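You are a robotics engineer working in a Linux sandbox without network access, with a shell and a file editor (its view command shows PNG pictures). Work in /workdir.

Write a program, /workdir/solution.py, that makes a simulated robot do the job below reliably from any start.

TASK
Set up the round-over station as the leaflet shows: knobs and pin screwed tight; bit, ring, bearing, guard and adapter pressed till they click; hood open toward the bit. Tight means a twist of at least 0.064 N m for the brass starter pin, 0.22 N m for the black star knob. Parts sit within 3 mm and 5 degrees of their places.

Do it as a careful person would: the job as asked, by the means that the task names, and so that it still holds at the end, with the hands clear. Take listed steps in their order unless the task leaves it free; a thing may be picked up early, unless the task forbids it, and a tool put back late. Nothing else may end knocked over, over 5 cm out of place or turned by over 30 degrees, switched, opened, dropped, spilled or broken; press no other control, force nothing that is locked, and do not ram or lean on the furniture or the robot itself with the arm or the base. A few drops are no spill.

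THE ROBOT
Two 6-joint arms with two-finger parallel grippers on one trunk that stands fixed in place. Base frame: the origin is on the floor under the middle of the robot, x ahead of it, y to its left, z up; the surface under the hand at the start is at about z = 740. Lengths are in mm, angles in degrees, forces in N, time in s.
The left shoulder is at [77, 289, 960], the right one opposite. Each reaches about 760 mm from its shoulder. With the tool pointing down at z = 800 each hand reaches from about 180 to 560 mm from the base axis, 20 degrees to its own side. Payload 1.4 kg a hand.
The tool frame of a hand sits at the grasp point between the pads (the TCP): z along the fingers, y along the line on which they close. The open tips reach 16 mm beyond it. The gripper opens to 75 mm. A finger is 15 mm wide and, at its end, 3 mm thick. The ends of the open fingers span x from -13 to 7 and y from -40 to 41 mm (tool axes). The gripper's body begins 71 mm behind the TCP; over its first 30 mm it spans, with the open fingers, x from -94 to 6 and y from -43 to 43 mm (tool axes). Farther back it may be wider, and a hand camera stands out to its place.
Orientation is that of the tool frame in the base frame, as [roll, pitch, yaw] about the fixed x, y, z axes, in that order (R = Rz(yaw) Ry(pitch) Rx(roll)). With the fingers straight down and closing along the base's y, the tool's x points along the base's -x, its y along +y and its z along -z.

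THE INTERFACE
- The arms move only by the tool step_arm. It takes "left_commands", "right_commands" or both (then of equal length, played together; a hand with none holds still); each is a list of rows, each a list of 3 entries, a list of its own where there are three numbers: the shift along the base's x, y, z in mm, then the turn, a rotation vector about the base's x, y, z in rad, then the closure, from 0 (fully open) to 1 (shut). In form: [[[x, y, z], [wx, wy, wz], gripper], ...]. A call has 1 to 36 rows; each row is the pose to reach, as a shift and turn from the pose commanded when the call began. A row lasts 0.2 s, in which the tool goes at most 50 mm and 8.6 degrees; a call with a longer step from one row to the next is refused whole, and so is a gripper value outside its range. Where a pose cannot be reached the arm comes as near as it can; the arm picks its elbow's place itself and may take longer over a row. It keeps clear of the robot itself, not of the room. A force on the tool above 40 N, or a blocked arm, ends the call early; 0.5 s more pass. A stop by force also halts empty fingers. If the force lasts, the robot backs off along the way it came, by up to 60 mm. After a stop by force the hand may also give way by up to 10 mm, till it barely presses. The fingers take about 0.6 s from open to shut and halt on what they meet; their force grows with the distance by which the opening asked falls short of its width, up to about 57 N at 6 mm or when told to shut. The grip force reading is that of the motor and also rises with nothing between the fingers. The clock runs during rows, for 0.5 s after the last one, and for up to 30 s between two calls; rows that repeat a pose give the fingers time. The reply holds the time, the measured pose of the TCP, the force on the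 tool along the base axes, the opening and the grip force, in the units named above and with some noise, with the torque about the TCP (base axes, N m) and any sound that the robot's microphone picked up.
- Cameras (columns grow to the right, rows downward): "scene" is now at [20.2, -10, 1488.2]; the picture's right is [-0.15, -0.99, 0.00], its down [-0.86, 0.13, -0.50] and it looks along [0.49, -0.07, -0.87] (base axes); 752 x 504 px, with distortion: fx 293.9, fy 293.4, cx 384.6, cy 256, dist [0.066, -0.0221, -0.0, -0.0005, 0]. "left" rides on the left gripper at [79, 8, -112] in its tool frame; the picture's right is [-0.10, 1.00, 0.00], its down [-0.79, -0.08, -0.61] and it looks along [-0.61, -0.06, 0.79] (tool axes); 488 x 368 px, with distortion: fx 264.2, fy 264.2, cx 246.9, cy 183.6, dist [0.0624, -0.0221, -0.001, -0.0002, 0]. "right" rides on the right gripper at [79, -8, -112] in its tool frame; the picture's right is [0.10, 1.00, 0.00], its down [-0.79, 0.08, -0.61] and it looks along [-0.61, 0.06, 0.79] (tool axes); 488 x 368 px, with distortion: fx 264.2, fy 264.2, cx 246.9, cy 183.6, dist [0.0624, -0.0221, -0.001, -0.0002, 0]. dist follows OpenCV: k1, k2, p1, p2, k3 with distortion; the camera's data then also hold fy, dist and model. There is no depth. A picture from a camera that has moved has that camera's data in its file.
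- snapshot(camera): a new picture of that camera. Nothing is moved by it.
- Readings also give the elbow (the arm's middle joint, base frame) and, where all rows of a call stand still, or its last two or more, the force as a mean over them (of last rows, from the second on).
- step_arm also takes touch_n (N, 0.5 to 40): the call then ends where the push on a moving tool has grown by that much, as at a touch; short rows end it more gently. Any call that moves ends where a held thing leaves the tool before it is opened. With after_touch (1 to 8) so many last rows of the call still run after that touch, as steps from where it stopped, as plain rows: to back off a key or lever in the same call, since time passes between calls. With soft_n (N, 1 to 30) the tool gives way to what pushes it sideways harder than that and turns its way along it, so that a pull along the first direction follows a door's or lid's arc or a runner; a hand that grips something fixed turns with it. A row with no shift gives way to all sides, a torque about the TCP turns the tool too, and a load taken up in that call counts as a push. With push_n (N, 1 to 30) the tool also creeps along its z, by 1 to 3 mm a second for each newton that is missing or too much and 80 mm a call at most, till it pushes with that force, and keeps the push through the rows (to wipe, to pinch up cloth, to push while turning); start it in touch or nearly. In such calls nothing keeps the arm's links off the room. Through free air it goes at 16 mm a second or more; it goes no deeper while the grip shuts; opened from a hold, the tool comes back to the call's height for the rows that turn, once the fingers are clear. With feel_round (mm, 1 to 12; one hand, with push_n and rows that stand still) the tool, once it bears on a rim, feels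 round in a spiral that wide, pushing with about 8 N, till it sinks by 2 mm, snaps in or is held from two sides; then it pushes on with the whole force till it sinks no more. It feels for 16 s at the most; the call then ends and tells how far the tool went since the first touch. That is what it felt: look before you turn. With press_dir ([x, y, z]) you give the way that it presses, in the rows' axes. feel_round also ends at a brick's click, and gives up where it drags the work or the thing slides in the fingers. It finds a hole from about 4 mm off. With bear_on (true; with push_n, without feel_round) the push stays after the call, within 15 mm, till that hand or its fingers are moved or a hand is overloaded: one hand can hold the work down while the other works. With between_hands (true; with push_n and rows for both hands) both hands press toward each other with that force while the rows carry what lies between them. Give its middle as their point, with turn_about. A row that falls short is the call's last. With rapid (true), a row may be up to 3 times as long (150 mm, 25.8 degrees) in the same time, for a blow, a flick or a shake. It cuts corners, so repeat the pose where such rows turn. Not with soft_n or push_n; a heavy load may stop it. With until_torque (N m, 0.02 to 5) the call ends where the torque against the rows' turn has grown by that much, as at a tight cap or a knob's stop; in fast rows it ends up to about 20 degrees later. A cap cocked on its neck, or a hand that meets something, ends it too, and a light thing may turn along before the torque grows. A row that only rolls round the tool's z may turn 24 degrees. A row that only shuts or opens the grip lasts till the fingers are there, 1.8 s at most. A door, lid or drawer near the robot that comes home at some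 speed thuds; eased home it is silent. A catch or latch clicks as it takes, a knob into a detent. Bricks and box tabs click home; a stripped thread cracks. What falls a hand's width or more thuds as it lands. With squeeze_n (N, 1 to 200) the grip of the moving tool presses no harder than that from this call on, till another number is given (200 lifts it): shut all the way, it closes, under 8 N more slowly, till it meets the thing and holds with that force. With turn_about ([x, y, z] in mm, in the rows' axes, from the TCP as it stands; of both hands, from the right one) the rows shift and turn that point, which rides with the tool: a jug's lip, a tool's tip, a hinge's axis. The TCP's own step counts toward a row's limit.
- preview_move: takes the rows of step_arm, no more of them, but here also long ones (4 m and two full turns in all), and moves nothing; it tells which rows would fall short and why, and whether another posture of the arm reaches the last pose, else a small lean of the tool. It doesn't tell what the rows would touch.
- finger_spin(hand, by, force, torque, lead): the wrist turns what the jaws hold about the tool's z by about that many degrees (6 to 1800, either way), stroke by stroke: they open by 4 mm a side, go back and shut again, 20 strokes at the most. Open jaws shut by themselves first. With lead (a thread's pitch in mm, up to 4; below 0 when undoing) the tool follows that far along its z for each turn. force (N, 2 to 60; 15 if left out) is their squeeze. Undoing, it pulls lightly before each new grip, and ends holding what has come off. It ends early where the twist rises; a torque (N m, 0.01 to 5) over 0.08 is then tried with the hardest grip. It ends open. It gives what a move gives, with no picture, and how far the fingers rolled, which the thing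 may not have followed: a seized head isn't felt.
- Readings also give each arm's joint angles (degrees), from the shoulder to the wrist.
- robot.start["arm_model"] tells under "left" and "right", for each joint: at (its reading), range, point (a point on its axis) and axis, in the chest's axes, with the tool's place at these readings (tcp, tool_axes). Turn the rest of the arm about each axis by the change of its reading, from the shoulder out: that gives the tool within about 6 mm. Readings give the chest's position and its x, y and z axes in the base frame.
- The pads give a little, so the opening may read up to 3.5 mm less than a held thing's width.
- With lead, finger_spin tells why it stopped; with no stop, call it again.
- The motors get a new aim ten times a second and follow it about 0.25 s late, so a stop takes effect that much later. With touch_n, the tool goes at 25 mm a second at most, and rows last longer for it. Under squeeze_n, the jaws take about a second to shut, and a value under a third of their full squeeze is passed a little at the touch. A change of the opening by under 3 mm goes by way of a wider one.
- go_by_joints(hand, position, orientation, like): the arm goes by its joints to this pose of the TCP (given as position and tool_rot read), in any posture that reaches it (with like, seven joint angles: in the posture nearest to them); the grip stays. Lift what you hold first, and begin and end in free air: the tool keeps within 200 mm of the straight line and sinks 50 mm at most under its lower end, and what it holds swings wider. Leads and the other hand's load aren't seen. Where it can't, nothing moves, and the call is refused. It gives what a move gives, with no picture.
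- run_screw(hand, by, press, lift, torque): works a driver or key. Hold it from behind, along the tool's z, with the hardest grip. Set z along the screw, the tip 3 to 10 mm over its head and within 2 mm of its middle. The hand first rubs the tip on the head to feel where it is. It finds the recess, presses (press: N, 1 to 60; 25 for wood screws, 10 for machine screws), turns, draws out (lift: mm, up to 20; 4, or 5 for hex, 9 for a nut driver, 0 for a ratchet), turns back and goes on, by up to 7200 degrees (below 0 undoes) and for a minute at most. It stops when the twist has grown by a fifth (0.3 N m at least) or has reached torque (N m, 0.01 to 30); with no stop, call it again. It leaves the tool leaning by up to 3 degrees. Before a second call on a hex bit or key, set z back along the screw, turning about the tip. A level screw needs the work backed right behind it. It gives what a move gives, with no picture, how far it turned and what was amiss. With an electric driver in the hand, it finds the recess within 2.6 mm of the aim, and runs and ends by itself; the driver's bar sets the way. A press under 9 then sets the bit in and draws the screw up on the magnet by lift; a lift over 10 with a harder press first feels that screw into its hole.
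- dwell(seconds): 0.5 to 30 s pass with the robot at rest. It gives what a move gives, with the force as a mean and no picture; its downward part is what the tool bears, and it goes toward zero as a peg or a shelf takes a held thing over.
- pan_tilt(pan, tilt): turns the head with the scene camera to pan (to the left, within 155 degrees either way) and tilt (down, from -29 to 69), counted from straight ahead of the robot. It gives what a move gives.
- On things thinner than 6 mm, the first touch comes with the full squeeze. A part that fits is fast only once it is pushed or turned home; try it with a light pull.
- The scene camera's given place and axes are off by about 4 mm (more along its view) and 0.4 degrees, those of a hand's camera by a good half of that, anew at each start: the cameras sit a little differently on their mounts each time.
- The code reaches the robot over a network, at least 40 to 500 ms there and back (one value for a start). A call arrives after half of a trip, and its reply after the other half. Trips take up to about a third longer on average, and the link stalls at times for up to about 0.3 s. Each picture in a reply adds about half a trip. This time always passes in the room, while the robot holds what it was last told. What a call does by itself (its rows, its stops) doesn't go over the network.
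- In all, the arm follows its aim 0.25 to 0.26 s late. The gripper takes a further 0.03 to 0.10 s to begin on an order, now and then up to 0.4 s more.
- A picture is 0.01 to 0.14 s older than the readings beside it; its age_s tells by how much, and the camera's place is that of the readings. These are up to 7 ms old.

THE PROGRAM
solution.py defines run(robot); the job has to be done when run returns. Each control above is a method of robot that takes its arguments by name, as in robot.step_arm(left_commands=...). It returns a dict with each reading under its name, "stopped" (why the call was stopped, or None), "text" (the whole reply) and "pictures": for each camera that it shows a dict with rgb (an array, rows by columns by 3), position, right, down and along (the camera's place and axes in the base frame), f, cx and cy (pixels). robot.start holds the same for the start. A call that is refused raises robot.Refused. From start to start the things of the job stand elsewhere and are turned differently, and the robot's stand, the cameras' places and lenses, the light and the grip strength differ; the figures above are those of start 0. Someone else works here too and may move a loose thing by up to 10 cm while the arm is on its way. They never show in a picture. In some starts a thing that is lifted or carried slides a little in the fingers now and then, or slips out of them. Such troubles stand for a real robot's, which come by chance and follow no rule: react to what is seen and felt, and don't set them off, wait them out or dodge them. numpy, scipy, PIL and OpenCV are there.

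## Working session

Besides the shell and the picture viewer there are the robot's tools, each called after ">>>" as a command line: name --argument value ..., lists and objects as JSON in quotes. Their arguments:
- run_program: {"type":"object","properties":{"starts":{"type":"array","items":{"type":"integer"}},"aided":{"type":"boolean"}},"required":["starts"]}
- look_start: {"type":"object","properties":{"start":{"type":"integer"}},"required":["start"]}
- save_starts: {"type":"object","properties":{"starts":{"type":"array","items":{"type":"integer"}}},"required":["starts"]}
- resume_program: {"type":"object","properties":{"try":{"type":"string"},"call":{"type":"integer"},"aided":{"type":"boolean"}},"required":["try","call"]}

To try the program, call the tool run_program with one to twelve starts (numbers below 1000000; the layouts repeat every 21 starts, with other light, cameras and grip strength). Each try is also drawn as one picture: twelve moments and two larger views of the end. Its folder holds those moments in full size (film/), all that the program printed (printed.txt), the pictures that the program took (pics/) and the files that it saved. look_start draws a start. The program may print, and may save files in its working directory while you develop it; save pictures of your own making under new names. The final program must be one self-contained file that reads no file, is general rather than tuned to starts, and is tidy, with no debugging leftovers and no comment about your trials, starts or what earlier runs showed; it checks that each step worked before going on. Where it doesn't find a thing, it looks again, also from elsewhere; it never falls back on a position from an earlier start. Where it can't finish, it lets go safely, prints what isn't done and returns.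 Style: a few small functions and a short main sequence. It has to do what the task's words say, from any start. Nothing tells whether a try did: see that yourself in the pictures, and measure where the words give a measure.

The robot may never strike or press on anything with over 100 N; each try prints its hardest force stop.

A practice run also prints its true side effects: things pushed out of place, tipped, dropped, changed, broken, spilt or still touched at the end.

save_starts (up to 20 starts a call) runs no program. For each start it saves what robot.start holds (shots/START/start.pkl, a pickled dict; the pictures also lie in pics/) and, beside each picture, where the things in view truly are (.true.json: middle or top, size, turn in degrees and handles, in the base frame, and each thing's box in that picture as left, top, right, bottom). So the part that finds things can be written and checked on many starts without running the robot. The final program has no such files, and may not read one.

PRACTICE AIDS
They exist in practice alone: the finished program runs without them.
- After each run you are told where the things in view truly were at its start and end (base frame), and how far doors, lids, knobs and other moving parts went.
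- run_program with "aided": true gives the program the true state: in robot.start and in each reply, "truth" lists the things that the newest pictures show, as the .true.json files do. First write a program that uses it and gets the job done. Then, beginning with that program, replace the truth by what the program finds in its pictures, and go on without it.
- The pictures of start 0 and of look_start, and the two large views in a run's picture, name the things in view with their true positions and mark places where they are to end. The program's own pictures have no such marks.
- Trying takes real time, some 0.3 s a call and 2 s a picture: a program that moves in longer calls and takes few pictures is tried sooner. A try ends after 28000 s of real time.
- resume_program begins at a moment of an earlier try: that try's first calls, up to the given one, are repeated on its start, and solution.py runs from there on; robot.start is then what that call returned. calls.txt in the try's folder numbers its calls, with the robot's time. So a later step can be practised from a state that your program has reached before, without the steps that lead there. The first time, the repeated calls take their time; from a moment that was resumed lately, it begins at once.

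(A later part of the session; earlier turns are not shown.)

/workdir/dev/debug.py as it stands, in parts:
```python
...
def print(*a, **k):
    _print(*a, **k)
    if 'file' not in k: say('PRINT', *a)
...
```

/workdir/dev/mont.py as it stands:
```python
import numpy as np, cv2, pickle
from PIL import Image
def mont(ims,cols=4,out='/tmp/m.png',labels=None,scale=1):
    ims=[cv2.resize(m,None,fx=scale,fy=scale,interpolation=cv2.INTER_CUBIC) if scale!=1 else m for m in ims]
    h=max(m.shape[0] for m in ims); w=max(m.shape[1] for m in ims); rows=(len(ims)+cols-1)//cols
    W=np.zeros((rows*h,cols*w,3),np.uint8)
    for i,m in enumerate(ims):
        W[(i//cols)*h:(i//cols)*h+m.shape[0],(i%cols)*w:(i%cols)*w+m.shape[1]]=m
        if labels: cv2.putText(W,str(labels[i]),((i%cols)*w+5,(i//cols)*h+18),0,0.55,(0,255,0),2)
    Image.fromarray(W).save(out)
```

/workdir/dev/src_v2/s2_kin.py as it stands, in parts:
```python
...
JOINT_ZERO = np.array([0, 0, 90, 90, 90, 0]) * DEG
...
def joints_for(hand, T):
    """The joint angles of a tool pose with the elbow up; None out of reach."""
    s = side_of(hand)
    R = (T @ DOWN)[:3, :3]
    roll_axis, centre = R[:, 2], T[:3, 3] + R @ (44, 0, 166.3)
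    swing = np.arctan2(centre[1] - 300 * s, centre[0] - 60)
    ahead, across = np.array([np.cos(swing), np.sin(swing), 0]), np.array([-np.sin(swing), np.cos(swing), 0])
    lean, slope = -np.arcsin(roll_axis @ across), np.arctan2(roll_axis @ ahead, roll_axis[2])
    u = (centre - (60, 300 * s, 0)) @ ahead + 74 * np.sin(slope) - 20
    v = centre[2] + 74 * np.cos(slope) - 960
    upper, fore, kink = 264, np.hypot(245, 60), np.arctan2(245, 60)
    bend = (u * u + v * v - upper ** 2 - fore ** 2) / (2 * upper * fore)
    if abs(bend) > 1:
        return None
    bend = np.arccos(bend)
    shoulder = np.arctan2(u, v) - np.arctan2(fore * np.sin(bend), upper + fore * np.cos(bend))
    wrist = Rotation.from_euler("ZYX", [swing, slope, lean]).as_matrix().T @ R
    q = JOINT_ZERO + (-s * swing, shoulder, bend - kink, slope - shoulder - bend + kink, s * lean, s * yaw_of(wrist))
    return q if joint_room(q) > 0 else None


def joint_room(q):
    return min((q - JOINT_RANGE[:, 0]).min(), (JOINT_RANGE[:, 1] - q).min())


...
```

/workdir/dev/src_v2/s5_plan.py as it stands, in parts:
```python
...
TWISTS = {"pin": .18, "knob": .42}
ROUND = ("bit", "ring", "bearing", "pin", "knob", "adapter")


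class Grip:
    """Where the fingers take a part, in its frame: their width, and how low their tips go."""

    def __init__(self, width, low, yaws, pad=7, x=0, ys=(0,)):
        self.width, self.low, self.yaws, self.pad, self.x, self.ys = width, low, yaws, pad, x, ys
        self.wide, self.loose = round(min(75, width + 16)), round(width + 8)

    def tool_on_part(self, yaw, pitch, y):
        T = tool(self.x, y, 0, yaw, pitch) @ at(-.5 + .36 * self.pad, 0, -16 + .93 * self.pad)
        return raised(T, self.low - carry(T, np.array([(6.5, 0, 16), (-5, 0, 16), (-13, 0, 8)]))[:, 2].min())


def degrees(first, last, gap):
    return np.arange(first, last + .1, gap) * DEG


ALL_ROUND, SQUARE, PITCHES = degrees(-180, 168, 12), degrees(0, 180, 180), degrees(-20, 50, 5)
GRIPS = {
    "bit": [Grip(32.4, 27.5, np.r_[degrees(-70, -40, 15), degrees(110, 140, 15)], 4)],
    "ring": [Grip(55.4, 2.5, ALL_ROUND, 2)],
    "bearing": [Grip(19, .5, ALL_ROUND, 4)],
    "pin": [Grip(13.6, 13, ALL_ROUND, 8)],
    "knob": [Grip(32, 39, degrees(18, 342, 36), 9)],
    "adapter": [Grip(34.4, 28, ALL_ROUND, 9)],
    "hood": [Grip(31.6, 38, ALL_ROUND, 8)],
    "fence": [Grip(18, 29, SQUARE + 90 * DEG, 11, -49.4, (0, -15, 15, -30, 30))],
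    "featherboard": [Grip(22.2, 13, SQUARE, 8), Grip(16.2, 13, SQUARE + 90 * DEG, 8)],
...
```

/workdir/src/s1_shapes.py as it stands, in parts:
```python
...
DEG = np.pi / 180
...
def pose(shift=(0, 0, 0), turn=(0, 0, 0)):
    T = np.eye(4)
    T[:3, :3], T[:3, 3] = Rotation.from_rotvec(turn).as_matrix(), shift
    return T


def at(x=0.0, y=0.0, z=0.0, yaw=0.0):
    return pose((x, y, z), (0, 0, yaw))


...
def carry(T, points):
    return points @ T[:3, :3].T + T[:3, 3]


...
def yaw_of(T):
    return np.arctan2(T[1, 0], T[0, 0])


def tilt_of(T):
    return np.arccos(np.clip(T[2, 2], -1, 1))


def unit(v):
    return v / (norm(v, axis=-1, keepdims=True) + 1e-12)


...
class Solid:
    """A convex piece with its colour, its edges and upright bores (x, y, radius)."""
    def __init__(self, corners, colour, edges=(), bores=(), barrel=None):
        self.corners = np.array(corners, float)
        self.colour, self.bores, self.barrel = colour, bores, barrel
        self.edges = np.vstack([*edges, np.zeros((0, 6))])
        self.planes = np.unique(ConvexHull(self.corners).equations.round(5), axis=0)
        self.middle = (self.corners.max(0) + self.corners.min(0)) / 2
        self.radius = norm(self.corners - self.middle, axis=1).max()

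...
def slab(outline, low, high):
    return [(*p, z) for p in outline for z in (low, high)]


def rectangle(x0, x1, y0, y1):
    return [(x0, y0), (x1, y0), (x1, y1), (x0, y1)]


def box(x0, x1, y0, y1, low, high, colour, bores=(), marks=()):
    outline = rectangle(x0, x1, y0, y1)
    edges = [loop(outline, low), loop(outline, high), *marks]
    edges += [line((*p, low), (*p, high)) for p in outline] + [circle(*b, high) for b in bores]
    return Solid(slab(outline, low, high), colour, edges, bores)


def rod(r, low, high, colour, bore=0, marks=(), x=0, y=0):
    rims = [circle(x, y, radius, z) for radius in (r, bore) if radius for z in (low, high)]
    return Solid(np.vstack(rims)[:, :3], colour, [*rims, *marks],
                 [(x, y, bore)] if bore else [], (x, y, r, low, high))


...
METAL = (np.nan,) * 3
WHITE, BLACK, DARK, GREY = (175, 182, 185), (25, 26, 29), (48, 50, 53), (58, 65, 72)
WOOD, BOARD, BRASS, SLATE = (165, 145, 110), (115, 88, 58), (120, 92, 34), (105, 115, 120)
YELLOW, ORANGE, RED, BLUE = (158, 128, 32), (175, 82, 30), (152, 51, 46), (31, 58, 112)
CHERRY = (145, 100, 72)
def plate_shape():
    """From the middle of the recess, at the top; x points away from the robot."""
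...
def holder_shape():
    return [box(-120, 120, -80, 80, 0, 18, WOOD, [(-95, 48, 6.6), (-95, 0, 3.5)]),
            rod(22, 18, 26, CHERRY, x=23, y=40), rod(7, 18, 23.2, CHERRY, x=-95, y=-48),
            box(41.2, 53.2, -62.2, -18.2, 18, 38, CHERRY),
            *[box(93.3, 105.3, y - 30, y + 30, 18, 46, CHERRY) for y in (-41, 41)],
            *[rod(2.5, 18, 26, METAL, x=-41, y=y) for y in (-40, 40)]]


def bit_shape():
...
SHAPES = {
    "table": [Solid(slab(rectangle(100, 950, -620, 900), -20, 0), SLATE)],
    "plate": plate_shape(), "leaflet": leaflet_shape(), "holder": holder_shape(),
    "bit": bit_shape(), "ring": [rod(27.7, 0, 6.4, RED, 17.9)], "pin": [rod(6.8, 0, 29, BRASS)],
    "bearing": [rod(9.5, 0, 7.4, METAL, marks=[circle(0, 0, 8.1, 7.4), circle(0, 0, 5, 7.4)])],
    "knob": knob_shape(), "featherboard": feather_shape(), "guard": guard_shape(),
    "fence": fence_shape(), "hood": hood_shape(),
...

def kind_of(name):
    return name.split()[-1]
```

```bash
cd /workdir/runs; ls | tail -12; for d in 018_*; do echo "== $d"; grep -E "PRINT|FAILED|END" $d/trace.txt | cut -c1-170 | tail -4; done; cd ../dev; cat lay.py lib.py tr.py; ls
```

```text
017_start19
017_start2
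018_start0
018_start12
018_start13
018_start16
018_start2
018_start3
018_start4
018_start5
018_start7
018_start8
== 018_start0
#523 PRINT the hood is not where it should be
#526 FAILED <run_path>.Trouble: the hood is not where it should be
== 018_start12
#754 PRINT the left featherboard is not where it should be
#755 FAILED <run_path>.Trouble: the left hand stopped on its way: stopped in row 1 (left hand): the held thing left the tool; the commanded pose is now the measured one
== 018_start13
#2 FAILED <run_path>.Trouble: a place is out of reach
== 018_start16
#373 PRINT the left knob is not where it should be
#376 FAILED <run_path>.Trouble: the left knob is not where it should be
== 018_start2
#543 PRINT the hood does not go in
#546 FAILED <run_path>.Trouble: the hood does not go in
== 018_start3
#586 PRINT the hood is not where it should be
#589 FAILED <run_path>.Trouble: the hood is not where it should be
== 018_start4
#221 PRINT the right hand stopped on its way: stopped in row 12 (right hand): the held thing left the tool; the commanded pose is now the measured one
#223 FAILED <run_path>.Trouble: the right hand stopped on its way: stopped in row 12 (right hand): the held thing left the tool; the commanded pose is now the measured on
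== 018_start5
#650 PRINT the left featherboard is not where it should be
#728 END
== 018_start7
#662 END
== 018_start8
#105 PRINT no click was heard
#107 FAILED <run_path>.Trouble: no click was heard
from lib import *
PLATE={s:(440,-30) for s in range(21)}; PLATE.update({s:(440,-130) for s in (1,7,15)}); PLATE.update({s:(490,-80) for s in (2,6,16,17)}); PLATE[12]=(490,20)
def truth(s):
    T={}
    for f in glob.glob('/workdir/shots/%d/pics/*.true.json'%s):
        for t in json.load(open(f))['things']: T[t['name']]=t
    return T
def world_of(s):
    T=truth(s); w=World(); P=lambda n: at(*T[n]['centre'][:2],740,(T[n]['yaw']+90)*DEG)
    for h in HANDS: w.note_arm(h,tool(250,440*side_of(h),1000),joints_for(h,tool(250,440*side_of(h),1000))); w.opening[h]=75
    w.put('plate',None,at(*PLATE[s],779.8),ON_TABLE); w.put('leaflet',None,at(PLATE[s][0]+240,PLATE[s][1],740),ON_TABLE)
    if 'drilled bit holder' in T: H=P('drilled bit holder')
    else: H=P('red insert ring')@at(-23,-40)
    w.put('holder',None,H,ON_TABLE)
    for n,t in ON_HOLDER.items(): w.put(n,'holder',t,SEATED)
    if 'aluminium fence' in T: w.put('fence',None,P('aluminium fence')@at(17.5),ON_TABLE)
    if 'grey dust hood' in T: w.put('hood',None,P('grey dust hood'),ON_TABLE)
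    if 'blue hose adapter' in T: w.put('adapter',None,P('blue hose adapter'),ON_TABLE)
    return w
def short(n): return ''.join(x[:3] for x in n.split())
if __name__=='__main__':
  for s in eval(sys.argv[1]):
    w=world_of(s); out=[]; t=time.time(); only=sys.argv[2].split(',') if len(sys.argv)>2 else None
    for n,seat in SEATS.items():
        if n not in w.things: out.append(n+' ?'); w.put(n,seat.base,seat.rest,SEATED); continue
        for k in range(3):
            if only and kind_of(n) not in only: break
            try: m=next_move(w,n)
            except Trouble: out.append(short(n)+' XXX'); break
            A,B=w.pose(n)@m.hold@DOWN,w.pose(m.place.base)@m.end@m.hold@DOWN
            out.append('%s %s%.0f p%.0f %.0f>%.0f'%(short(n),m.hand[0],m.cost,np.arcsin(A[2,0])/DEG,yaw_of(A)/DEG,yaw_of(B)/DEG)+('' if m.place is seat else ' via %s %.0f,%.0f'%(m.place.base,*m.end[:2,3])))
            w.put(n,m.place.base,m.end,SEATED)
            if m.place is seat: break
        w.put(n,seat.base,seat.rest,SEATED)
    print(s,' | '.join(out),'%.0fs'%(time.time()-t),flush=True)
import os; os.environ['OMP_NUM_THREADS']='1'; os.environ['OPENBLAS_NUM_THREADS']='1'
import sys,pickle,time,glob,json
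sys.path.insert(0,'/workdir/dev')
for f in sorted(glob.glob('/workdir/src/s[0-9]*.py')): exec(compile(open(f).read(),f,'exec'))
from mont import mont
np.set_printoptions(precision=1,suppress=True,linewidth=200)
def tool_of(r,h): return pose(r[h+'_position'],Rotation.from_euler('xyz',r[h+'_tool_rot'],degrees=True).as_rotvec())
def q_of(r,h): return np.radians(np.delete(r[h+'_joint angles'],2))
def overlay(world,pic,scale=2,names=None,gamma=1):
    im=cv2.resize(pic.rgb,None,fx=scale,fy=scale,interpolation=cv2.INTER_CUBIC).clip(0,255)
    im=(255*(im/255)**gamma).astype(np.uint8)
    e=Edges(world,pic,names or [n for n in world.things if n!='table']+list(HANDS),world.scene(),9000)
    for p,m in zip(e.pixels,e.normals):
        t=m[::-1]*(1,-1)*0.5; a=((p+t+.5)*scale-.5)*16; b=((p-t+.5)*scale-.5)*16
        cv2.line(im,tuple(a.astype(int)),tuple(b.astype(int)),(0,255,0),1,cv2.LINE_AA,4)
    return im
def ps(T): return '(%.1f %.1f %.1f y%.1f t%.1f)'%(*T[:3,3],yaw_of(T)/DEG,tilt_of(T)/DEG)

def load(run): return pickle.load(open(sorted(glob.glob('/workdir/runs/%s*'%run))[0]+'/log.pkl','rb'))
def picture_of(l):
    cam=l['kw']['camera']; d=dict(l['reply']['pictures'][cam])
    if d['rgb'].ndim<3: d['rgb']=cv2.imdecode(d['rgb'],1)
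    return Picture(d,cam)
# tr.py run [first last] [-v]: compact trace
import sys,glob,re
a=[x for x in sys.argv[1:] if x!='-v']; full='-v' in sys.argv
lines=open(sorted(glob.glob('/workdir/runs/%s*'%a[0]))[0]+'/trace.txt').read().split('\n')
def num(x):
    if x.isdigit(): return int(x)
    return int([l for l in lines if 'checkpoint '+x in l or 'MOVE '+x in l][0].split()[0][1:])
lo=num(a[1]) if len(a)>1 else 0; hi=num(a[2]) if len(a)>2 else 1e9; n=0; out=[]
for l in lines:
    m=re.match(r'#(\d+)',l); n=int(m.group(1)) if m else n
    if lo<=n<=hi and 'checkpoint' not in l: out.append(re.sub(r' +',' ',l).replace('-0]','0]').replace('-0 ','0 '))
if not full:
    kind=lambda l:(l.split()+['',''])[1]
    o=[]
    for i,l in enumerate(out):
        nxt=kind(out[i+1]) if i+1<len(out) else ''
        if kind(l)=='v' and nxt=='v': continue
        if kind(l) in('swing','jaws') and any(kind(x)=='jaws' for x in out[i+1:i+3]) and any(kind(x)=='swing' for x in out[i+1:i+3]): continue
        o.append(l)
    out=o
print('\n'.join(x[:200] for x in out))
att.py
ba1.py
ba2.pkl
ba2.py
base.py
build.py
cam.py
col.py
core.py
debug.py
e5.py
e6.py
e6h.py
e7.py
e8.py
exp2.py
exp3.py
exp4.py
fing.pkl
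fing.py
fing2.py
geo.py
h.py
kin.py
lag.py
lay.py
lib.py
mont.py
ov.py
scr.py
show.py
slid.py
src_v1
src_v2
survey.py
t1.py
t2.py
tr.py
```

```bash
cd /workdir/dev; python3 tr.py 018_start5 bit ring -v | head -120 | cut -c1-170
```

```text
#4 search plate (440.8 -27.6 779.8 y0.1 t0.0) 519/0.97/0.89/y0 512/0.96/0.89/y0 511/0.96/0.89/y0
#4 search leaflet (688.3 -99.0 740.1 y1.1 t0.0) 132/1.00/0.75/y1 132/1.00/0.75/y1 131/1.00/0.75/y1
#4 search other leaflet (728.1 526.0 740.0 y0.3 t0.0) 116/0.95/0.73/y0 115/0.95/0.72/y0 115/0.95/0.72/y0
#4 search holder (440.7 226.5 739.9 y8.9 t0.0) 402/0.88/0.58/y8 399/0.87/0.58/y8 398/0.87/0.58/y8
#4 search fence (394.7 -346.8 740.0 y88.6 t0.0) <394 -364 769 y89 t0> 235/0.87/0.45/y88 234/0.87/0.45/y88 234/0.87/0.45/y88
#4 search adapter (583.4 -212.2 740.0 y0.0 t0.0) <586 -214 762 y-30 t0> 46/0.89/0.37/y0 43/0.86/0.36/y0
#4 search hood (341.0 -215.5 740.0 y-115.9 t0.0) <343 -217 767 y-24 t0> 111/0.82/0.77/y-116 110/0.82/0.77/y-118 104/0.84/0.77/y64
#4 MOVE bit left 5.2 (334.5 261.8 788.7 y-31.2 t20.0) > plate (434.5 -25.5 790.7 y-39.9 t20.0)
#6 look plate 0.94 bit 0.72 (341.3 259.5 743.9 y8.7 t0.1) <341 259 769 y9 t0>
#7 v [-1.2 -0.2 23.2|-0.2 -0.4 0.8] [-1 0 0]
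#8 look plate 0.93 bit 0.73 (341.7 259.7 743.9 y8.7 t0.0) <341 259 769 y9 t0>
#9 v [-0.1 0.2 5.9|0.0 0.4 0.3] [0 0 1]
#10 v [0.9 -0.6 -0.0|-0.2 -0.2 -0.1] [0 0 1]
#11 jaws 30.8 [-2 0 4]
#13 look plate 0.95 bit 0.85 (341.5 260.7 780.0 y8.7 t0.5) <341 260 805 y9 t0>
#13 insert
#15 look plate 0.86 bit 0.92 (436.9 -29.3 793.1 y-0.4 t0.9) <437 -31 818 y0 t1>
#16 v [-1.6 0.5 30.6|0.1 0.4 -0.1] [0 0 0]
#17 look plate 0.83 bit 0.85 (437.4 -29.7 776.3 y-0.5 t0.3) <437 -31 802 y0 t1>
#18 v [0.4 0.8 25.9|0.2 0.0 -0.1] [-1 1 0]
#19 v [-0.0 0.5 25.9|0.2 0.0 -0.2] [0 -1 0]
#20 v [0.9 0.4 23.1|-0.1 -0.1 -0.1] [0 0 0]
#21 v [0.4 0.5 20.9|-0.1 -0.1 -0.1] [0 0 0]
#22 v [0.5 -0.2 19.0|-0.2 -0.1 -0.0] [-1 0 2]
#23 v [0.1 -0.8 14.7|-0.2 -0.1 -0.0] [0 0 0]
#24 v [0.6 -0.5 11.3|-0.2 -0.1 0.1] [0 0 0]
#25 v [0.2 -1.2 8.8|-0.2 -0.1 0.1] [0 0 0]
#26 v [0.5 -0.3 5.9|-0.3 -0.1 0.1] [-1 0 0]
#27 v [0.3 -0.4 2.1|-0.3 0.0 0.1] [0 0 0]
#28 v [0.0 -1.0 0.5|-0.3 0.0 0.0] [-1 0 3]
#29 ! heard snap
#29 v [0.4 -0.8 -1.0|-0.1 -0.1 0.1] [-3 2 7]
#29 press
#29 let_go
#31 jaws 40.5 [0 0 0]
#31 leave
#33 look plate 0.80 bit 0.93 (440.4 -28.9 746.6 y-0.0 t0.1) <440 -30 771 y1 t0>
#33 MOVE ring left 4.7 (456.1 270.1 785.3 y-3.3 t14.9) > plate (437.1 -26.4 793.1 y-36.1 t15.0)
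```

```bash
cd /workdir/dev; python3 tr.py 018_start0 505 530 | cut -c1-150; echo; python3 tr.py 018_start3 568 590 | cut -c1-150; echo; python3 tr.py 018_start16 355 376 | cut -c1-150; echo; python3 tr.py 018_start8 88 106 -v| cut -c1-150; echo;  python3 tr.py 018_start5 636 660 | cut -c1-150
```

```text
#505 look plate 1.00 right knob 0.64 (503.7 -127.7 786.2 y-128.4 t0.8) <508 70 814 y-41 t0> <508 -130 814 y-50 t0>
#505 examine
#507 look plate 0.89
#507 search hood (355.5 -232.4 740.1 y11.4 t0.0) <360 -235 767 y12 t0> 103/0.84/0.66/y11 87/0.82/0.67/y-168 63/0.73/0.67/y99
#507 MOVE hood right 2.1 (351.0 -233.2 795.2 y11.4 t15.0) > fence (487.9 -27.3 835.2 y-0.0 t15.0)
#509 look plate 0.94 hood 0.69 (355.4 -232.3 740.1 y11.4 t0.0) <360 -235 767 y12 t0>
#510 v [-2.2 -0.5 23.7|0.1 0.5 1.1] [0 0 1]
#511 look plate 0.96 hood 0.66 (355.4 -232.3 740.1 y11.4 t0.0) <360 -235 767 y12 t0>
#513 v [0.1 1.1 0.4|0.3 0.2 0.4] [0 0 1]
#514 jaws 30.4 [1 0 6]
#516 look plate 0.92 hood 0.80 (355.6 -231.2 777.3 y11.2 t0.3) <360 -234 804 y11 t0>
#516 insert
#518 look plate 1.00 hood 0.80 (488.2 -26.5 825.1 y3.6 t10.9) <498 -29 852 y3 t10>
#519 look plate 0.97 hood 0.79 (487.8 -26.5 825.3 y3.6 t11.3) <498 -29 852 y3 t11>
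#520 look plate 0.94 hood 0.78 (487.7 -26.5 825.3 y3.7 t11.4) <498 -29 852 y3 t11>
#522 v [16.3 3.8 17.0|0.9 -2.1 -0.4] [5 -1 7]
#523 look plate 0.92 hood 0.00 (517.5 -25.2 797.0 y-0.6 t2.6) <507 -28 830 y4 t43>
#523 PRINT the hood is not where it should be
#526 FAILED <run_path>.Trouble: the hood is not where it should be


#568 v [-0.7 1.5 0.6|0.2 0.0 0.1] [-1 0 1]
#569 jaws 30.5 [-2 0 2]
#571 look plate 0.91 hood 0.75 (358.7 -247.1 778.2 y25.7 t1.0) <363 -249 805 y25 t0>
#571 insert
#573 look plate 0.91 hood 0.76 (488.1 -32.0 827.6 y0.2 t5.2) <495 -34 855 y0 t4>
#574 look plate 0.91 hood 0.76 (487.9 -32.1 827.7 y0.2 t5.3) <496 -34 855 y0 t4>
#575 look plate 0.91 hood 0.80 (487.8 -32.1 827.7 y0.2 t5.4) <496 -34 855 y0 t4>
#577 look plate 0.89 hood 0.79 (488.3 -32.1 828.1 y0.3 t5.4) <496 -34 855 y0 t4>
#578 look plate 0.89 hood 0.78 (488.3 -32.0 828.1 y0.3 t5.5) <496 -34 855 y0 t4>
#580 look plate 0.86 hood 0.78 (488.5 -31.8 828.3 y0.2 t5.4) <496 -34 855 y0 t4>
#581 look plate 0.83 hood 0.78 (488.4 -31.8 828.3 y0.3 t5.5) <496 -34 855 y0 t4>
#585 v [5.7 1.1 15.5|0.3 -1.1 -0.2] [5 2 -2]
#586 look plate 0.66 hood 0.00 (504.0 -27.4 793.9 y-0.2 t1.2) <503 -29 822 y0 t15>
#586 PRINT the hood is not where it should be
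#589 FAILED <run_path>.Trouble: the hood is not where it should be


#355 swing (552.2 27.3 843.4 y-64.6 t40.0) [-4 0 4] <0.25 -0.21 0.17>
#356 swing (552.4 27.3 843.5 y-67.2 t39.9) [-6 1 2] <0.12 -0.22 0.18>
#357 swing (552.6 27.4 843.4 y-69.7 t39.9) [-6 1 2] <0.08 -0.30 0.22>
#358 swing (552.9 28.0 843.0 y-72.1 t40.0) [-6 0 3] <0.34 -0.32 0.31>
#360 swing (553.2 28.2 842.7 y-77.0 t39.8) [-7 0 2] <0.35 -0.41 0.33>
#363 jaws 32.5 [-1 1 2]
#364 ! stopped stopped in row 2 (left hand): the torque grew by the amount asked; the
#364 swing (551.6 20.4 842.8 y28.3 t40.0) [-3 3 -2] <-0.01 -0.38 -0.42>
#365 swing (550.5 19.4 842.7 y28.6 t41.2) [5 -4 4] <0.34 0.39 0.20>
#366 swing (550.7 19.8 842.8 y27.4 t41.9) [3 -3 3] <0.02 0.05 0.18>
#367 swing (551.2 20.3 842.9 y25.8 t41.7) [3 -3 3] <0.03 0.01 0.31>
#368 swing (551.5 20.5 842.9 y23.4 t42.2) [3 -3 3] <0.16 -0.08 0.37>
#369 swing (551.5 20.6 842.8 y21.0 t41.9) [2 -2 1] <0.41 0.06 0.56>
#370 swing (550.2 18.7 843.3 y20.5 t40.8) [-1 4 0] <0.13 -0.15 -0.36>
#370 let_go
#371 jaws 42.3 [-1 2 0]
#371 leave
#373 look plate 1.00 left knob 0.00 (552.6 20.6 785.5 y-143.7 t0.1) <558 20 814 y-26 t0> <390 176 786 y-22 t0>
#373 PRINT the left knob is not where it should be
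#376 FAILED <run_path>.Trouble: the left knob is not where it should be


#88 look plate 0.83 bearing 0.79 (437.6 -30.8 804.2 y-47.5 t0.3) <440 -33 809 y-47 t1>
#89 v [2.2 -0.9 11.4|0.0 -0.1 -0.3] [-2 -1 0]
#90 v [-0.3 -0.9 10.7|-0.0 0.1 -0.2] [1 1 0]
#91 v [-0.2 -0.8 10.8|-0.0 0.1 -0.2] [-1 0 -1]
#92 v [0.4 -0.2 11.0|0.0 -0.0 -0.2] [0 -1 0]
#93 v [0.9 0.3 8.4|0.0 -0.0 -0.1] [0 0 1]
#94 v [1.3 0.8 5.9|0.2 -0.2 -0.1] [0 0 1]
#95 v [1.0 1.6 2.5|0.1 -0.2 0.0] [0 0 1]
#96 v [0.9 1.7 0.5|0.2 -0.2 0.0] [1 0 3]
#97 v [1.2 1.1 -0.5|0.2 -0.3 -0.1] [0 0 9]
#98 look plate 0.80 bearing 0.88 (437.2 -28.5 786.3 y-47.7 t0.5) <440 -30 791 y-47 t1>
#98 press
#99 v [0.7 1.3 -0.6|0.3 -0.5 0.0] [-3 -2 10]
#100 v [0.7 0.9 -1.1|0.3 -0.5 -0.1] [-3 -2 14]
#101 v [0.8 0.8 -1.9|0.2 -0.4 -0.1] [-2 -1 18]
#102 v [1.1 0.2 -2.7|0.2 -0.4 -0.1] [-2 -2 24]
#103 ! heard pop
#103 v [0.9 -0.2 -3.6|0.2 -0.4 -0.2] [-3 -2 28]
#104 v [-0.7 -1.0 -6.2|-0.1 -0.1 -0.1] [-4 -3 29]
#105 v [-0.8 -0.8 -8.1|-0.1 -0.0 -0.1] [-4 -3 29]
#105 PRINT no click was heard
#106 ! heard pop

#643 v [-0.5 1.4 -2.1|0.1 0.1 0.2] [0 3 10]
#644 look plate 0.88 right featherboard 0.71 (452.1 -127.2 829.3 y-0.9 t0.2) <529 282 786 y9 t0> <454 -122 830 y0 t0>
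#644 let_go
#646 jaws 26.8 [-1 1 0]
#646 leave
#648 look plate 0.82 right featherboard 0.80 (452.1 -127.8 829.6 y-1.1 t0.6) <529 282 786 y9 t0> <454 -122 830 y0 t0>
#648 MOVE left featherboard left 2.3 (533.9 279.4 816.7 y-82.0 t10.3) > fence (455.2 59.8 859.7 y-91.1 t10.0)
#650 look plate 0.83 left featherboard 0.00 (534.5 276.0 787.0 y8.2 t0.6) <529 282 786 y9 t0> <454 -122 830 y0 t0>
#650 PRINT the left featherboard is not where it should be
#650 locate
#652 search holder (441.3 220.4 740.0 y7.8 t0.0) 244/0.90/0.58/y7 242/0.89/0.58/y7 241/0.89/0.58/y7
#652 MOVE left featherboard left 2.3 (533.6 278.1 815.8 y-82.1 t9.9) > fence (455.0 59.9 859.7 y-91.1 t10.0)
#654 look plate 0.85 left featherboard 0.63 (534.2 274.1 786.0 y10.3 t0.2) <529 282 786 y9 t0> <454 -122 830 y0 t0>
#655 v [0.1 1.2 22.0|0.0 0.0 -2.1] [-1 0 0]
#656 look plate 0.79 left featherboard 0.66 (534.3 274.2 786.0 y10.3 t0.2) <529 282 786 y9 t0> <454 -122 830 y0 t0>
#660 v [1.5 0.0 -0.5|-0.2 -0.4 0.1] [-1 0 0]
```

```bash
cd /workdir/src && python3 - <<'EOF'
import re
def sub(path, old, new):
    s=open(path).read(); assert s.count(old)==1,(path,old[:60],s.count(old)); open(path,'w').write(s.replace(old,new))
p='s1_shapes.py'
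sub(p,'''    return [box(-120, 120, -80, 80, 0, 18, WOOD, [(-95, 48, 6.6), (-95, 0, 3.5)]),
            rod(22, 18, 26, CHERRY, x=23, y=40), rod(7, 18, 23.2, CHERRY, x=-95, y=-48),
            box(41.2, 53.2, -62.2, -18.2, 18, 38, CHERRY),
            *[box(93.3, 105.3, y - 30, y + 30, 18, 46, CHERRY) for y in (-41, 41)],''',
'''    return [box(-120, 120, -80, 80, 0, 18, WOOD, [(-95, 48, 6.9), (-95, 0, 3.5)]),
            rod(21, 18, 26, CHERRY, x=23, y=40), rod(6, 18, 23.2, CHERRY, x=-95, y=-48),
            box(40.2, 54.2, -62.2, -18.2, 18, 38, CHERRY),
            *[box(92.3, 106.3, y - 30, y + 30, 18, 46, CHERRY) for y in (-41, 41)],''')
sub(p,'''    "bit": bit_shape(), "ring": [rod(27.7, 0, 6.4, RED, 17.9)], "pin": [rod(6.8, 0, 29, BRASS)],
''','''    "bit": bit_shape(), "ring": [rod(27.7, 0, 6.4, RED, 17.9)],
    "pin": [rod(6.8, 0, 29, BRASS), rod(3, -9, 0, METAL)],
''')
sub(p,'''    "plate": plate_shape(), "leaflet"''','''    "stand": [Solid(slab(rectangle(-90, 160, -420, 420), 850, 900), BLACK)],
    "plate": plate_shape(), "leaflet"''')
sub(p,'''def kind_of(name):
    return name.split()[-1]
''','''ROUND = ("bit", "ring", "bearing", "pin", "knob", "adapter")


def kind_of(name):
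    return name.split()[-1]


def corners_of(name):
    return np.vstack([solid.corners for solid in SHAPES[kind_of(name)]])


def centre_of(name):
    solids = SHAPES[kind_of(name)]
    return np.average([solid.middle for solid in solids], 0, [solid.volume for solid in solids])


@lru_cache
def stances(kind):
    """The poses in which a part can rest on a level surface, with its centre over the origin."""
    points, found = corners_of(kind) - centre_of(kind), []
    hull = ConvexHull(points)
    for triangle, (*normal, depth) in zip(hull.simplices, hull.equations):
        if (np.linalg.lstsq(points[triangle].T, normal, rcond=None)[0] > -1e-6).all():
            T = at(z=-depth) @ pose(turn=Rotation.align_vectors([(0, 0, -1)], [normal])[0].as_rotvec())
            found.append(T @ at(*-centre_of(kind)))
    up = lambda T: abs(T[2, 2]) if kind in ("ring", "bearing") else tilt_of(T) if kind in ROUND else T[2, :3]
    found.sort(key=tilt_of)
    return [T for i, T in enumerate(found) if all(norm(up(T) - up(other)) > .2 for other in found[:i])]
''')
sub(p,'''}


ROUND''','''}
ROUND''')
sub(p,'''        self.planes = np.unique(ConvexHull(self.corners).equations.round(5), axis=0)
''','''        hull = ConvexHull(self.corners)
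        self.planes, self.volume = np.unique(hull.equations.round(5), axis=0), hull.volume
''')
sub(p,'''def unit(v):''','''def degrees(first, last, gap):
    return np.arange(first, last + .1, gap) * DEG


def unit(v):''')
p='s2_kin.py'
sub(p,'''    """The joint angles of a tool pose with the elbow up; None out of reach."""''','''    """The joint angles of a tool pose with the elbow up; out of reach, they leave their range."""''')
sub(p,'''    bend = (u * u + v * v - upper ** 2 - fore ** 2) / (2 * upper * fore)
    if abs(bend) > 1:
        return None
    bend = np.arccos(bend)
''','''    bend = np.arccos(np.clip((u * u + v * v - upper ** 2 - fore ** 2) / (2 * upper * fore), -1, 1))
''')
sub(p,'''    q = JOINT_ZERO + (-s * swing, shoulder, bend - kink, slope - shoulder - bend + kink, s * lean, s * yaw_of(wrist))
    return q if joint_room(q) > 0 else None
''','''    return JOINT_ZERO + (-s * swing, shoulder, bend - kink, slope - shoulder - bend + kink, s * lean, s * yaw_of(wrist))
''')
sub('s5_plan.py','''def degrees(first, last, gap):
    return np.arange(first, last + .1, gap) * DEG


''','')
sub('s5_plan.py','''ROUND = ("bit", "ring", "bearing", "pin", "knob", "adapter")
''','')
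EOF
cd ../dev; cat > /tmp/a.py <<'EOF'
from lib import *
for k in ('bit','ring','bearing','pin','knob','adapter','hood','featherboard','guard','fence'):
    print(k, centre_of(k), ' | '.join('%s h%.1f'%(np.round(T[2,:3],2).tolist(), carry(T,centre_of(k))[2]) for T in stances(k)))
EOF
cp /tmp/a.py a.py; python3 a.py
```

```text
bit [ 0.   0.  26.6] [0.0, 0.0, 1.0] h26.6 | [0.76, 0.52, 0.38] h15.4 | [-0.53, 0.85, 0.0] h11.8 | [-0.77, -0.03, -0.64] h16.8 | [-0.0, 0.0, -1.0] h22.8
ring [0.  0.  3.2] [0.0, 0.0, 1.0] h3.2 | [-0.81, 0.59, 0.0] h27.7
bearing [0.  0.  3.7] [0.0, 0.0, 1.0] h3.7 | [-0.16, 0.99, 0.0] h9.4
pin [ 0.   0.  13.4] [0.0, 0.0, 1.0] h22.4 | [-0.99, -0.14, 0.0] h6.7 | [-0.0, 0.0, -1.0] h15.6
knob [ 0.   0.  34.5] [0.0, 0.0, 1.0] h34.5 | [0.99, -0.0, 0.14] h13.6 | [-0.0, 0.0, -1.0] h21.0
adapter [ 0.  0. 21.] [0.0, 0.0, 1.0] h21.0 | [1.0, 0.0, -0.1] h19.4 | [-0.0, 0.0, -1.0] h23.9
hood [ 3.8  0.  30.5] [0.0, 0.0, 1.0] h30.5 | [-1.0, 0.0, 0.0] h24.5 | [0.0, 1.0, 0.0] h29.2 | [1.0, 0.0, 0.0] h31.8 | [0.0, -1.0, 0.0] h29.2 | [0.84, 0.0, -0.54] h29.1 | [-0.83, 0.0, -0.55] h23.0 | [0.0, 0.82, -0.58] h26.5 | [0.0, -0.82, -0.58] h26.5 | [0.66, -0.21, -0.72] h30.3 | [0.66, 0.21, -0.72] h30.3 | [-0.18, -0.66, -0.73] h27.2 | [-0.18, 0.66, -0.73] h27.2 | [-0.0, 0.0, -1.0] h23.5
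featherboard [-8.   0.  -0.7] [-0.85, 0.0, 0.52] h13.2 | [0.0, 1.0, 0.0] h33.7 | [1.0, 0.0, 0.0] h10.4 | [0.0, -1.0, 0.0] h33.7 | [0.0, 0.61, -0.79] h28.9 | [0.0, -0.61, -0.79] h28.9 | [-0.0, 0.0, -1.0] h27.9
guard [-15.6   0.    4.8] [-0.31, 0.0, 0.95] h11.9 | [-1.0, 0.0, 0.0] h23.6 | [0.0, 1.0, -0.03] h25.4 | [0.0, -1.0, -0.03] h25.4 | [0.3, 0.0, -0.95] h10.4
fence [-37.4  -0.   19.7] [0.0, 0.0, 1.0] h19.7 | [1.0, 0.0, 0.0] h21.0 | [0.0, 1.0, 0.0] h140.0 | [0.0, -1.0, 0.0] h140.0 | [-0.59, 0.0, -0.81] h26.3
```

```bash
cd /workdir/src && cat > /workdir/dev/ed.py <<'EOF'
def sub(path, old, new):
    path='/workdir/src/'+path if not path.startswith('/') else path
    s=open(path).read(); assert s.count(old)==1,(path,old[:70],s.count(old)); open(path,'w').write(s.replace(old,new))
def cut(path, first, last, new):
    """replace from the start of `first` up to (not including) `last` (None: end)"""
    path='/workdir/src/'+path if not path.startswith('/') else path
    s=open(path).read(); assert s.count(first)==1,(path,first[:70],s.count(first)); a=s.index(first); b=len(s) if last is None else s.index(last,a+1)
    open(path,'w').write(s[:a]+new+s[b:])
EOF
cd ../dev; python3 - <<'EOF'
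from ed import *
cut('s1_shapes.py','@lru_cache\ndef stances',None,'''@lru_cache
def stances(kind):
    """The poses in which a part rests steadily on a level surface, with its centre over the origin."""
    points, found = corners_of(kind) - centre_of(kind), []
    rocked = np.c_[np.cos(degrees(0, 330, 30)), np.sin(degrees(0, 330, 30)), np.full(12, 2.5)]
    up = lambda T: abs(T[2, 2]) if kind in ("ring", "bearing") else tilt_of(T) if kind in ROUND else T[2, :3]
    for *normal, depth in sorted(ConvexHull(points).equations, key=lambda plane: -plane[3]):
        T = pose((0, 0, -depth), Rotation.align_vectors([(0, 0, -1)], [normal])[0].as_rotvec())
        steady = (points @ T[:3, :3].T @ unit(rocked).T).min(0).max() < depth + .1
        if steady and all(norm(up(T) - up(other)) > .3 for other in found):
            found.append(T @ at(*-centre_of(kind)))
    return found


''')
EOF
python3 a.py
```

```text
bit [ 0.   0.  26.6] [-0.52, 0.82, 0.23] h11.7 | [-0.7, -0.32, -0.64] h16.9 | [0.0, 0.0, 1.0] h26.6
ring [0.  0.  3.2] [0.0, 0.0, 1.0] h3.2
bearing [0.  0.  3.7] [0.0, 0.0, 1.0] h3.7 | [-0.99, 0.11, 0.0] h9.4
pin [ 0.   0.  13.4] [-0.99, -0.14, 0.0] h6.7 | [-0.0, 0.0, -1.0] h15.6
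knob [ 0.   0.  34.5] [-0.8, 0.58, 0.14] h13.5 | [-0.0, 0.0, -1.0] h21.0 | [0.0, 0.0, 1.0] h34.5
adapter [ 0.  0. 21.] [-0.99, 0.06, -0.1] h19.4 | [0.0, 0.0, 1.0] h21.0 | [-0.0, 0.0, -1.0] h23.9
hood [ 3.8  0.  30.5] [-0.83, 0.0, -0.55] h23.0 | [-0.0, 0.0, -1.0] h23.5 | [-1.0, 0.0, 0.0] h24.5 | [0.0, 0.82, -0.58] h26.5 | [0.0, -0.82, -0.58] h26.5 | [0.84, 0.0, -0.54] h29.1 | [0.0, 0.0, 1.0] h30.5
featherboard [-8.   0.  -0.7] [1.0, 0.0, 0.0] h10.4 | [-0.85, 0.0, 0.52] h13.2 | [0.0, 1.0, 0.0] h33.7 | [0.0, -1.0, 0.0] h33.7
guard [-15.6   0.    4.8] [0.3, 0.0, -0.95] h10.4 | [-0.31, 0.0, 0.95] h11.9 | [-0.0, 0.0, -1.0] h12.9 | [-1.0, 0.0, 0.0] h23.6 | [0.0, 1.0, -0.03] h25.4 | [0.0, -1.0, -0.03] h25.4
fence [-37.4  -0.   19.7] [0.0, 0.0, 1.0] h19.7 | [1.0, 0.0, 0.0] h21.0 | [-0.59, 0.0, -0.81] h26.3
```

```bash
cd /workdir/dev; python3 - <<'EOF'
from ed import *
sub('s1_shapes.py','''        self.planes, self.volume = np.unique(hull.equations.round(5), axis=0), hull.volume
''','''        self.planes = np.unique(hull.equations.round(5), axis=0)
        self.volume = hull.volume - sum(np.pi * r * r for _, _, r in bores) * np.ptp(self.corners[:, 2])
''')
sub('s1_shapes.py','''    points, found = corners_of(kind) - centre_of(kind), []
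''','''    spins, found = degrees(0, 330 * (kind == "bit"), 30), []
    points = np.vstack([carry(at(yaw=spin), corners_of(kind) - centre_of(kind)) for spin in spins])
''')
EOF
time python3 a.py; cat t1.py t2.py; ls /workdir/shots | head -50
```

```text
bit [ 0.   0.  26.6] [0.8, -0.46, 0.38] h15.4 | [-0.38, 0.66, -0.65] h17.0 | [-0.0, 0.0, 1.0] h26.6
ring [0.  0.  3.2] [0.0, 0.0, 1.0] h3.2
bearing [0.  0.  3.7] [0.0, 0.0, 1.0] h3.7 | [-0.99, 0.11, 0.0] h9.4
pin [ 0.   0.  13.4] [-0.99, -0.14, 0.0] h6.7 | [-0.0, 0.0, -1.0] h15.6
knob [ 0.   0.  34.5] [-0.8, 0.58, 0.14] h13.5 | [-0.0, 0.0, -1.0] h21.0 | [0.0, 0.0, 1.0] h34.5
adapter [ 0.   0.  16.2] [0.0, 0.0, 1.0] h16.2 | [-1.0, 0.06, 0.0] h19.5 | [-0.0, 0.0, -1.0] h28.7
hood [ 4.9  0.  26.1] [-1.0, 0.0, 0.0] h23.4 | [-0.83, 0.0, -0.55] h24.5 | [0.0, 0.0, 1.0] h26.1 | [-0.0, 0.0, -1.0] h27.9 | [0.0, 0.82, -0.58] h29.0 | [0.0, -0.82, -0.58] h29.0 | [0.0, 1.0, 0.0] h29.2 | [0.0, -1.0, 0.0] h29.2 | [0.84, 0.0, -0.54] h32.5 | [1.0, 0.0, 0.0] h32.9
featherboard [-8.1  0.  -0.8] [1.0, 0.0, 0.0] h10.3 | [-0.85, 0.0, 0.52] h13.3 | [0.0, 1.0, 0.0] h33.7 | [0.0, -1.0, 0.0] h33.7
guard [-16.2   0.    4.6] [0.3, 0.0, -0.95] h10.4 | [-0.31, 0.0, 0.95] h11.9 | [-0.0, 0.0, -1.0] h13.1 | [-1.0, 0.0, 0.0] h24.2 | [0.0, 1.0, -0.03] h25.4 | [0.0, -1.0, -0.03] h25.4
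fence [-37.5  -0.   19.8] [0.0, 0.0, 1.0] h19.8 | [1.0, 0.0, 0.0] h20.9 | [-0.59, 0.0, -0.81] h26.3
from lib import *
R=lambda a,b,c,z=0: [at(z=z,yaw=y) for y in np.arange(a,b+.1,c)*DEG]
ims=[]
for s in sys.argv[1:]:
    L=load(s); w=World()
    if s.startswith('007'):
        S=[l for l in L if 'pic' in l]; last=S[0]['last']; data=S[0]['pic']; pic=Picture(data,'scene')
    else:
        i=[k for k,l in enumerate(L) if l['call']=='snapshot'][0]; last=L[i-1]['reply']; data=L[i]['reply']['pictures']['scene']; pic=picture_of(L[i])
    for h in HANDS: w.note_arm(h,tool_of(last,h),q_of(last,h)); w.opening[h]=75
    w.put('scene camera',None,camera_pose(data),doubt(3,6,.4,.4))
    tr=json.load(open(glob.glob('/workdir/shots/%d/pics/*scene*.true.json'%(int(s.split('start')[1])%21))[0]))['things']
    print(s,[(t['name'][-5:],t['centre'][:2],t['yaw']+90) for t in tr if t['name'].split()[-1] in('hood','adapter')])
    for name,area,yaws in (('plate',(330,600,-250,150),R(-20,20,5,39.8)),('leaflet',(560,850,-400,200),R(-21,21,3)),('holder',(300,650,0,460),R(-45,45,5)),('fence',(280,700,-580,-150),R(50,130,4)),('adapter',(220,720,-520,100),[at()]),('hood',(200,680,-520,100),R(-45,30,15))):
        t=time.time(); w.put(name,None,at(),ON_TABLE)
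        if name=='holder':
            for n,T in ON_HOLDER.items(): w.put(n,'holder',T,SEATED)
        ok=search(w,pic,name,area,yaws); far=[(a,s_,l) for a,T,s_,l in w.trials if norm(T[:2,3]-w.pose(name)[:2,3])>25]
        print('  ',name,'(%d %d y%d)'%(*w.pose(name)[:2,3],yaw_of(w.pose(name))/DEG),'%d/%.2f/%.2f vs %d/%.2f/%.2f'%(w.trials[0][0],*w.trials[0][2:],*max(far,default=(0,0,0))),end='')
    print(flush=True)
    ims.append(overlay(w,pic,3)[390:900,900:1650])
mont(ims,2)
from lib import *
ims=[]
for run,n,true in (('017_start1',444,-6),('017_start19',494,36),('018_start0',507,12),('018_start12',630,2),('018_start2',476,20),('018_start3',562,25),('018_start5',483,-24),('018_start7',483,8)):
    l={l['n']:l for l in load(run)}[n]; pic=picture_of(l); w=World(); vars(w).update(l['world'])
    w.P=np.eye(len(w.x))*1e-8; w.loosen('right slack',SLACK); T0=w.pose('hood')
    T0=T0@at(yaw=np.round((true*DEG-yaw_of(T0))/(np.pi/2))*np.pi/2); out=[]
    w.put('hood',None,at(z=-1000),ON_TABLE); shades=balanced(w,pic)
    for k in range(4):
        x,P=w.x.copy(),w.P.copy()
        w.put('hood',None,T0@at(yaw=k*np.pi/2),doubt(2,.3,.1,2)); sh=fit(w,pic,['hood'],0)['hood']
        c,s,a=evidence(w,pic,shades,'hood'); out.append('%3d(%d %.2f %.2f|%.2f)'%(c*(2-1/(s+.01))*a,c,s,a,sh))
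        if k==0 or (run=='018_start2' and k==2):
            e=Edges(w,pic,['hood'],w.scene()); e.steps*=0; pr,off=pic.profiles(e,4); c=pr[:,abs(off)<=1].max(1)-np.median(pr,1)
            im=cv2.resize((255*(pic.rgb/255)**.7).astype(np.uint8),None,fx=3,fy=3,interpolation=cv2.INTER_CUBIC)
            for p,cc in zip(e.pixels,c): cv2.circle(im,tuple((p*3+1).astype(int)),1,(0,255,0) if cc>3.5 else (255,0,0),-1)
            m=(e.pixels.mean(0)*3).astype(int); ims.append(im[max(m[1]-200,0):max(m[1]-200,0)+400,m[0]-190:m[0]+190][::-1,::-1].copy())
        w.x,w.P=x,P
    print(run,*out)
mont(ims,3)
0
1
10
11
12
13
14
15
16
17
18
19
2
3
4
5
6
7
8
9
real	0m2.086s
user	0m1.936s
sys	0m0.098s
```

```bash
cd /workdir/dev; for r in 018_start5 018_start16; do python3 tr.py $r "left knob" -v | grep jaws | head -22 | awk '{printf "%s ",$3}'; echo; done; grep -h "MOVE" ../runs/018_*/trace.txt | grep -E "> (table|holder)" | cut -c1-150; grep -h "MOVE" ../runs/018_*/trace.txt | awk '{n=$3; c=$5; if ($3=="left"||$3=="right") {n=$3 $4; c=$6}; a[n]=a[n] " " c} END {for (k in a) print k, a[k]}'
```

```text
32.6 32.5 32.5 32.3 32.6 32.5 32.4 32.7 32.5 32.4 32.5 32.7 32.8 32.6 32.5 32.6 32.5 32.3 42.7 32.4 32.3 32.6 
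32.5 32.8 32.8 32.5 32.5 32.7 33.0 32.5 32.6 32.9 32.4 32.6 32.6 32.3 32.6 32.8 32.6 32.8 32.8 32.4 32.7 32.5 
#203 MOVE fence right 1.4 (548.8 -399.9 785.9 y4.4 t10.0) > table (316.6 -358.0 785.9 y-10.6 t10.0)
#213 MOVE fence right 1.3 (476.4 -339.4 785.9 y-5.5 t10.0) > table (297.8 -258.4 785.9 y-35.5 t10.0)
#204 MOVE fence right 1.3 (535.9 -392.9 785.8 y2.5 t10.0) > table (303.3 -375.1 785.9 y-27.5 t10.0)
#208 MOVE fence right 1.3 (512.2 -410.3 785.8 y-0.5 t10.0) > table (312.5 -367.4 785.9 y-15.5 t10.0)
leftfeatherboard  3.4 2.3 2.3 3.2
guard  3.1 5.0
leftknob  4.1 5.5 6.9 7.3 4.1 4.3 6.5
fence  1.4 5.5 1.3 4.3 3.8 3.7 1.3 5.5 1.3 6.0 2.4
ring  4.7 4.8 5.4 5.5 4.8 4.8 4.7 5.4 4.7
rightknob  5.8 9.8 6.4 7.3 5.4 4.7
rightfeatherboard  4.7 4.6 3.6 2.6
pin  4.1 4.2 5.5 6.1 3.5 4.5 4.3 4.5
bearing  2.9 3.0 3.6 4.1 2.7 3.0 2.9 2.9 2.8
adapter  3.6 2.9 2.3
bit  5.2 5.1 5.5 5.5 5.1 5.0 5.2 5.6 5.3
hood  2.1 3.5 5.0 2.0 2.3 1.6
```

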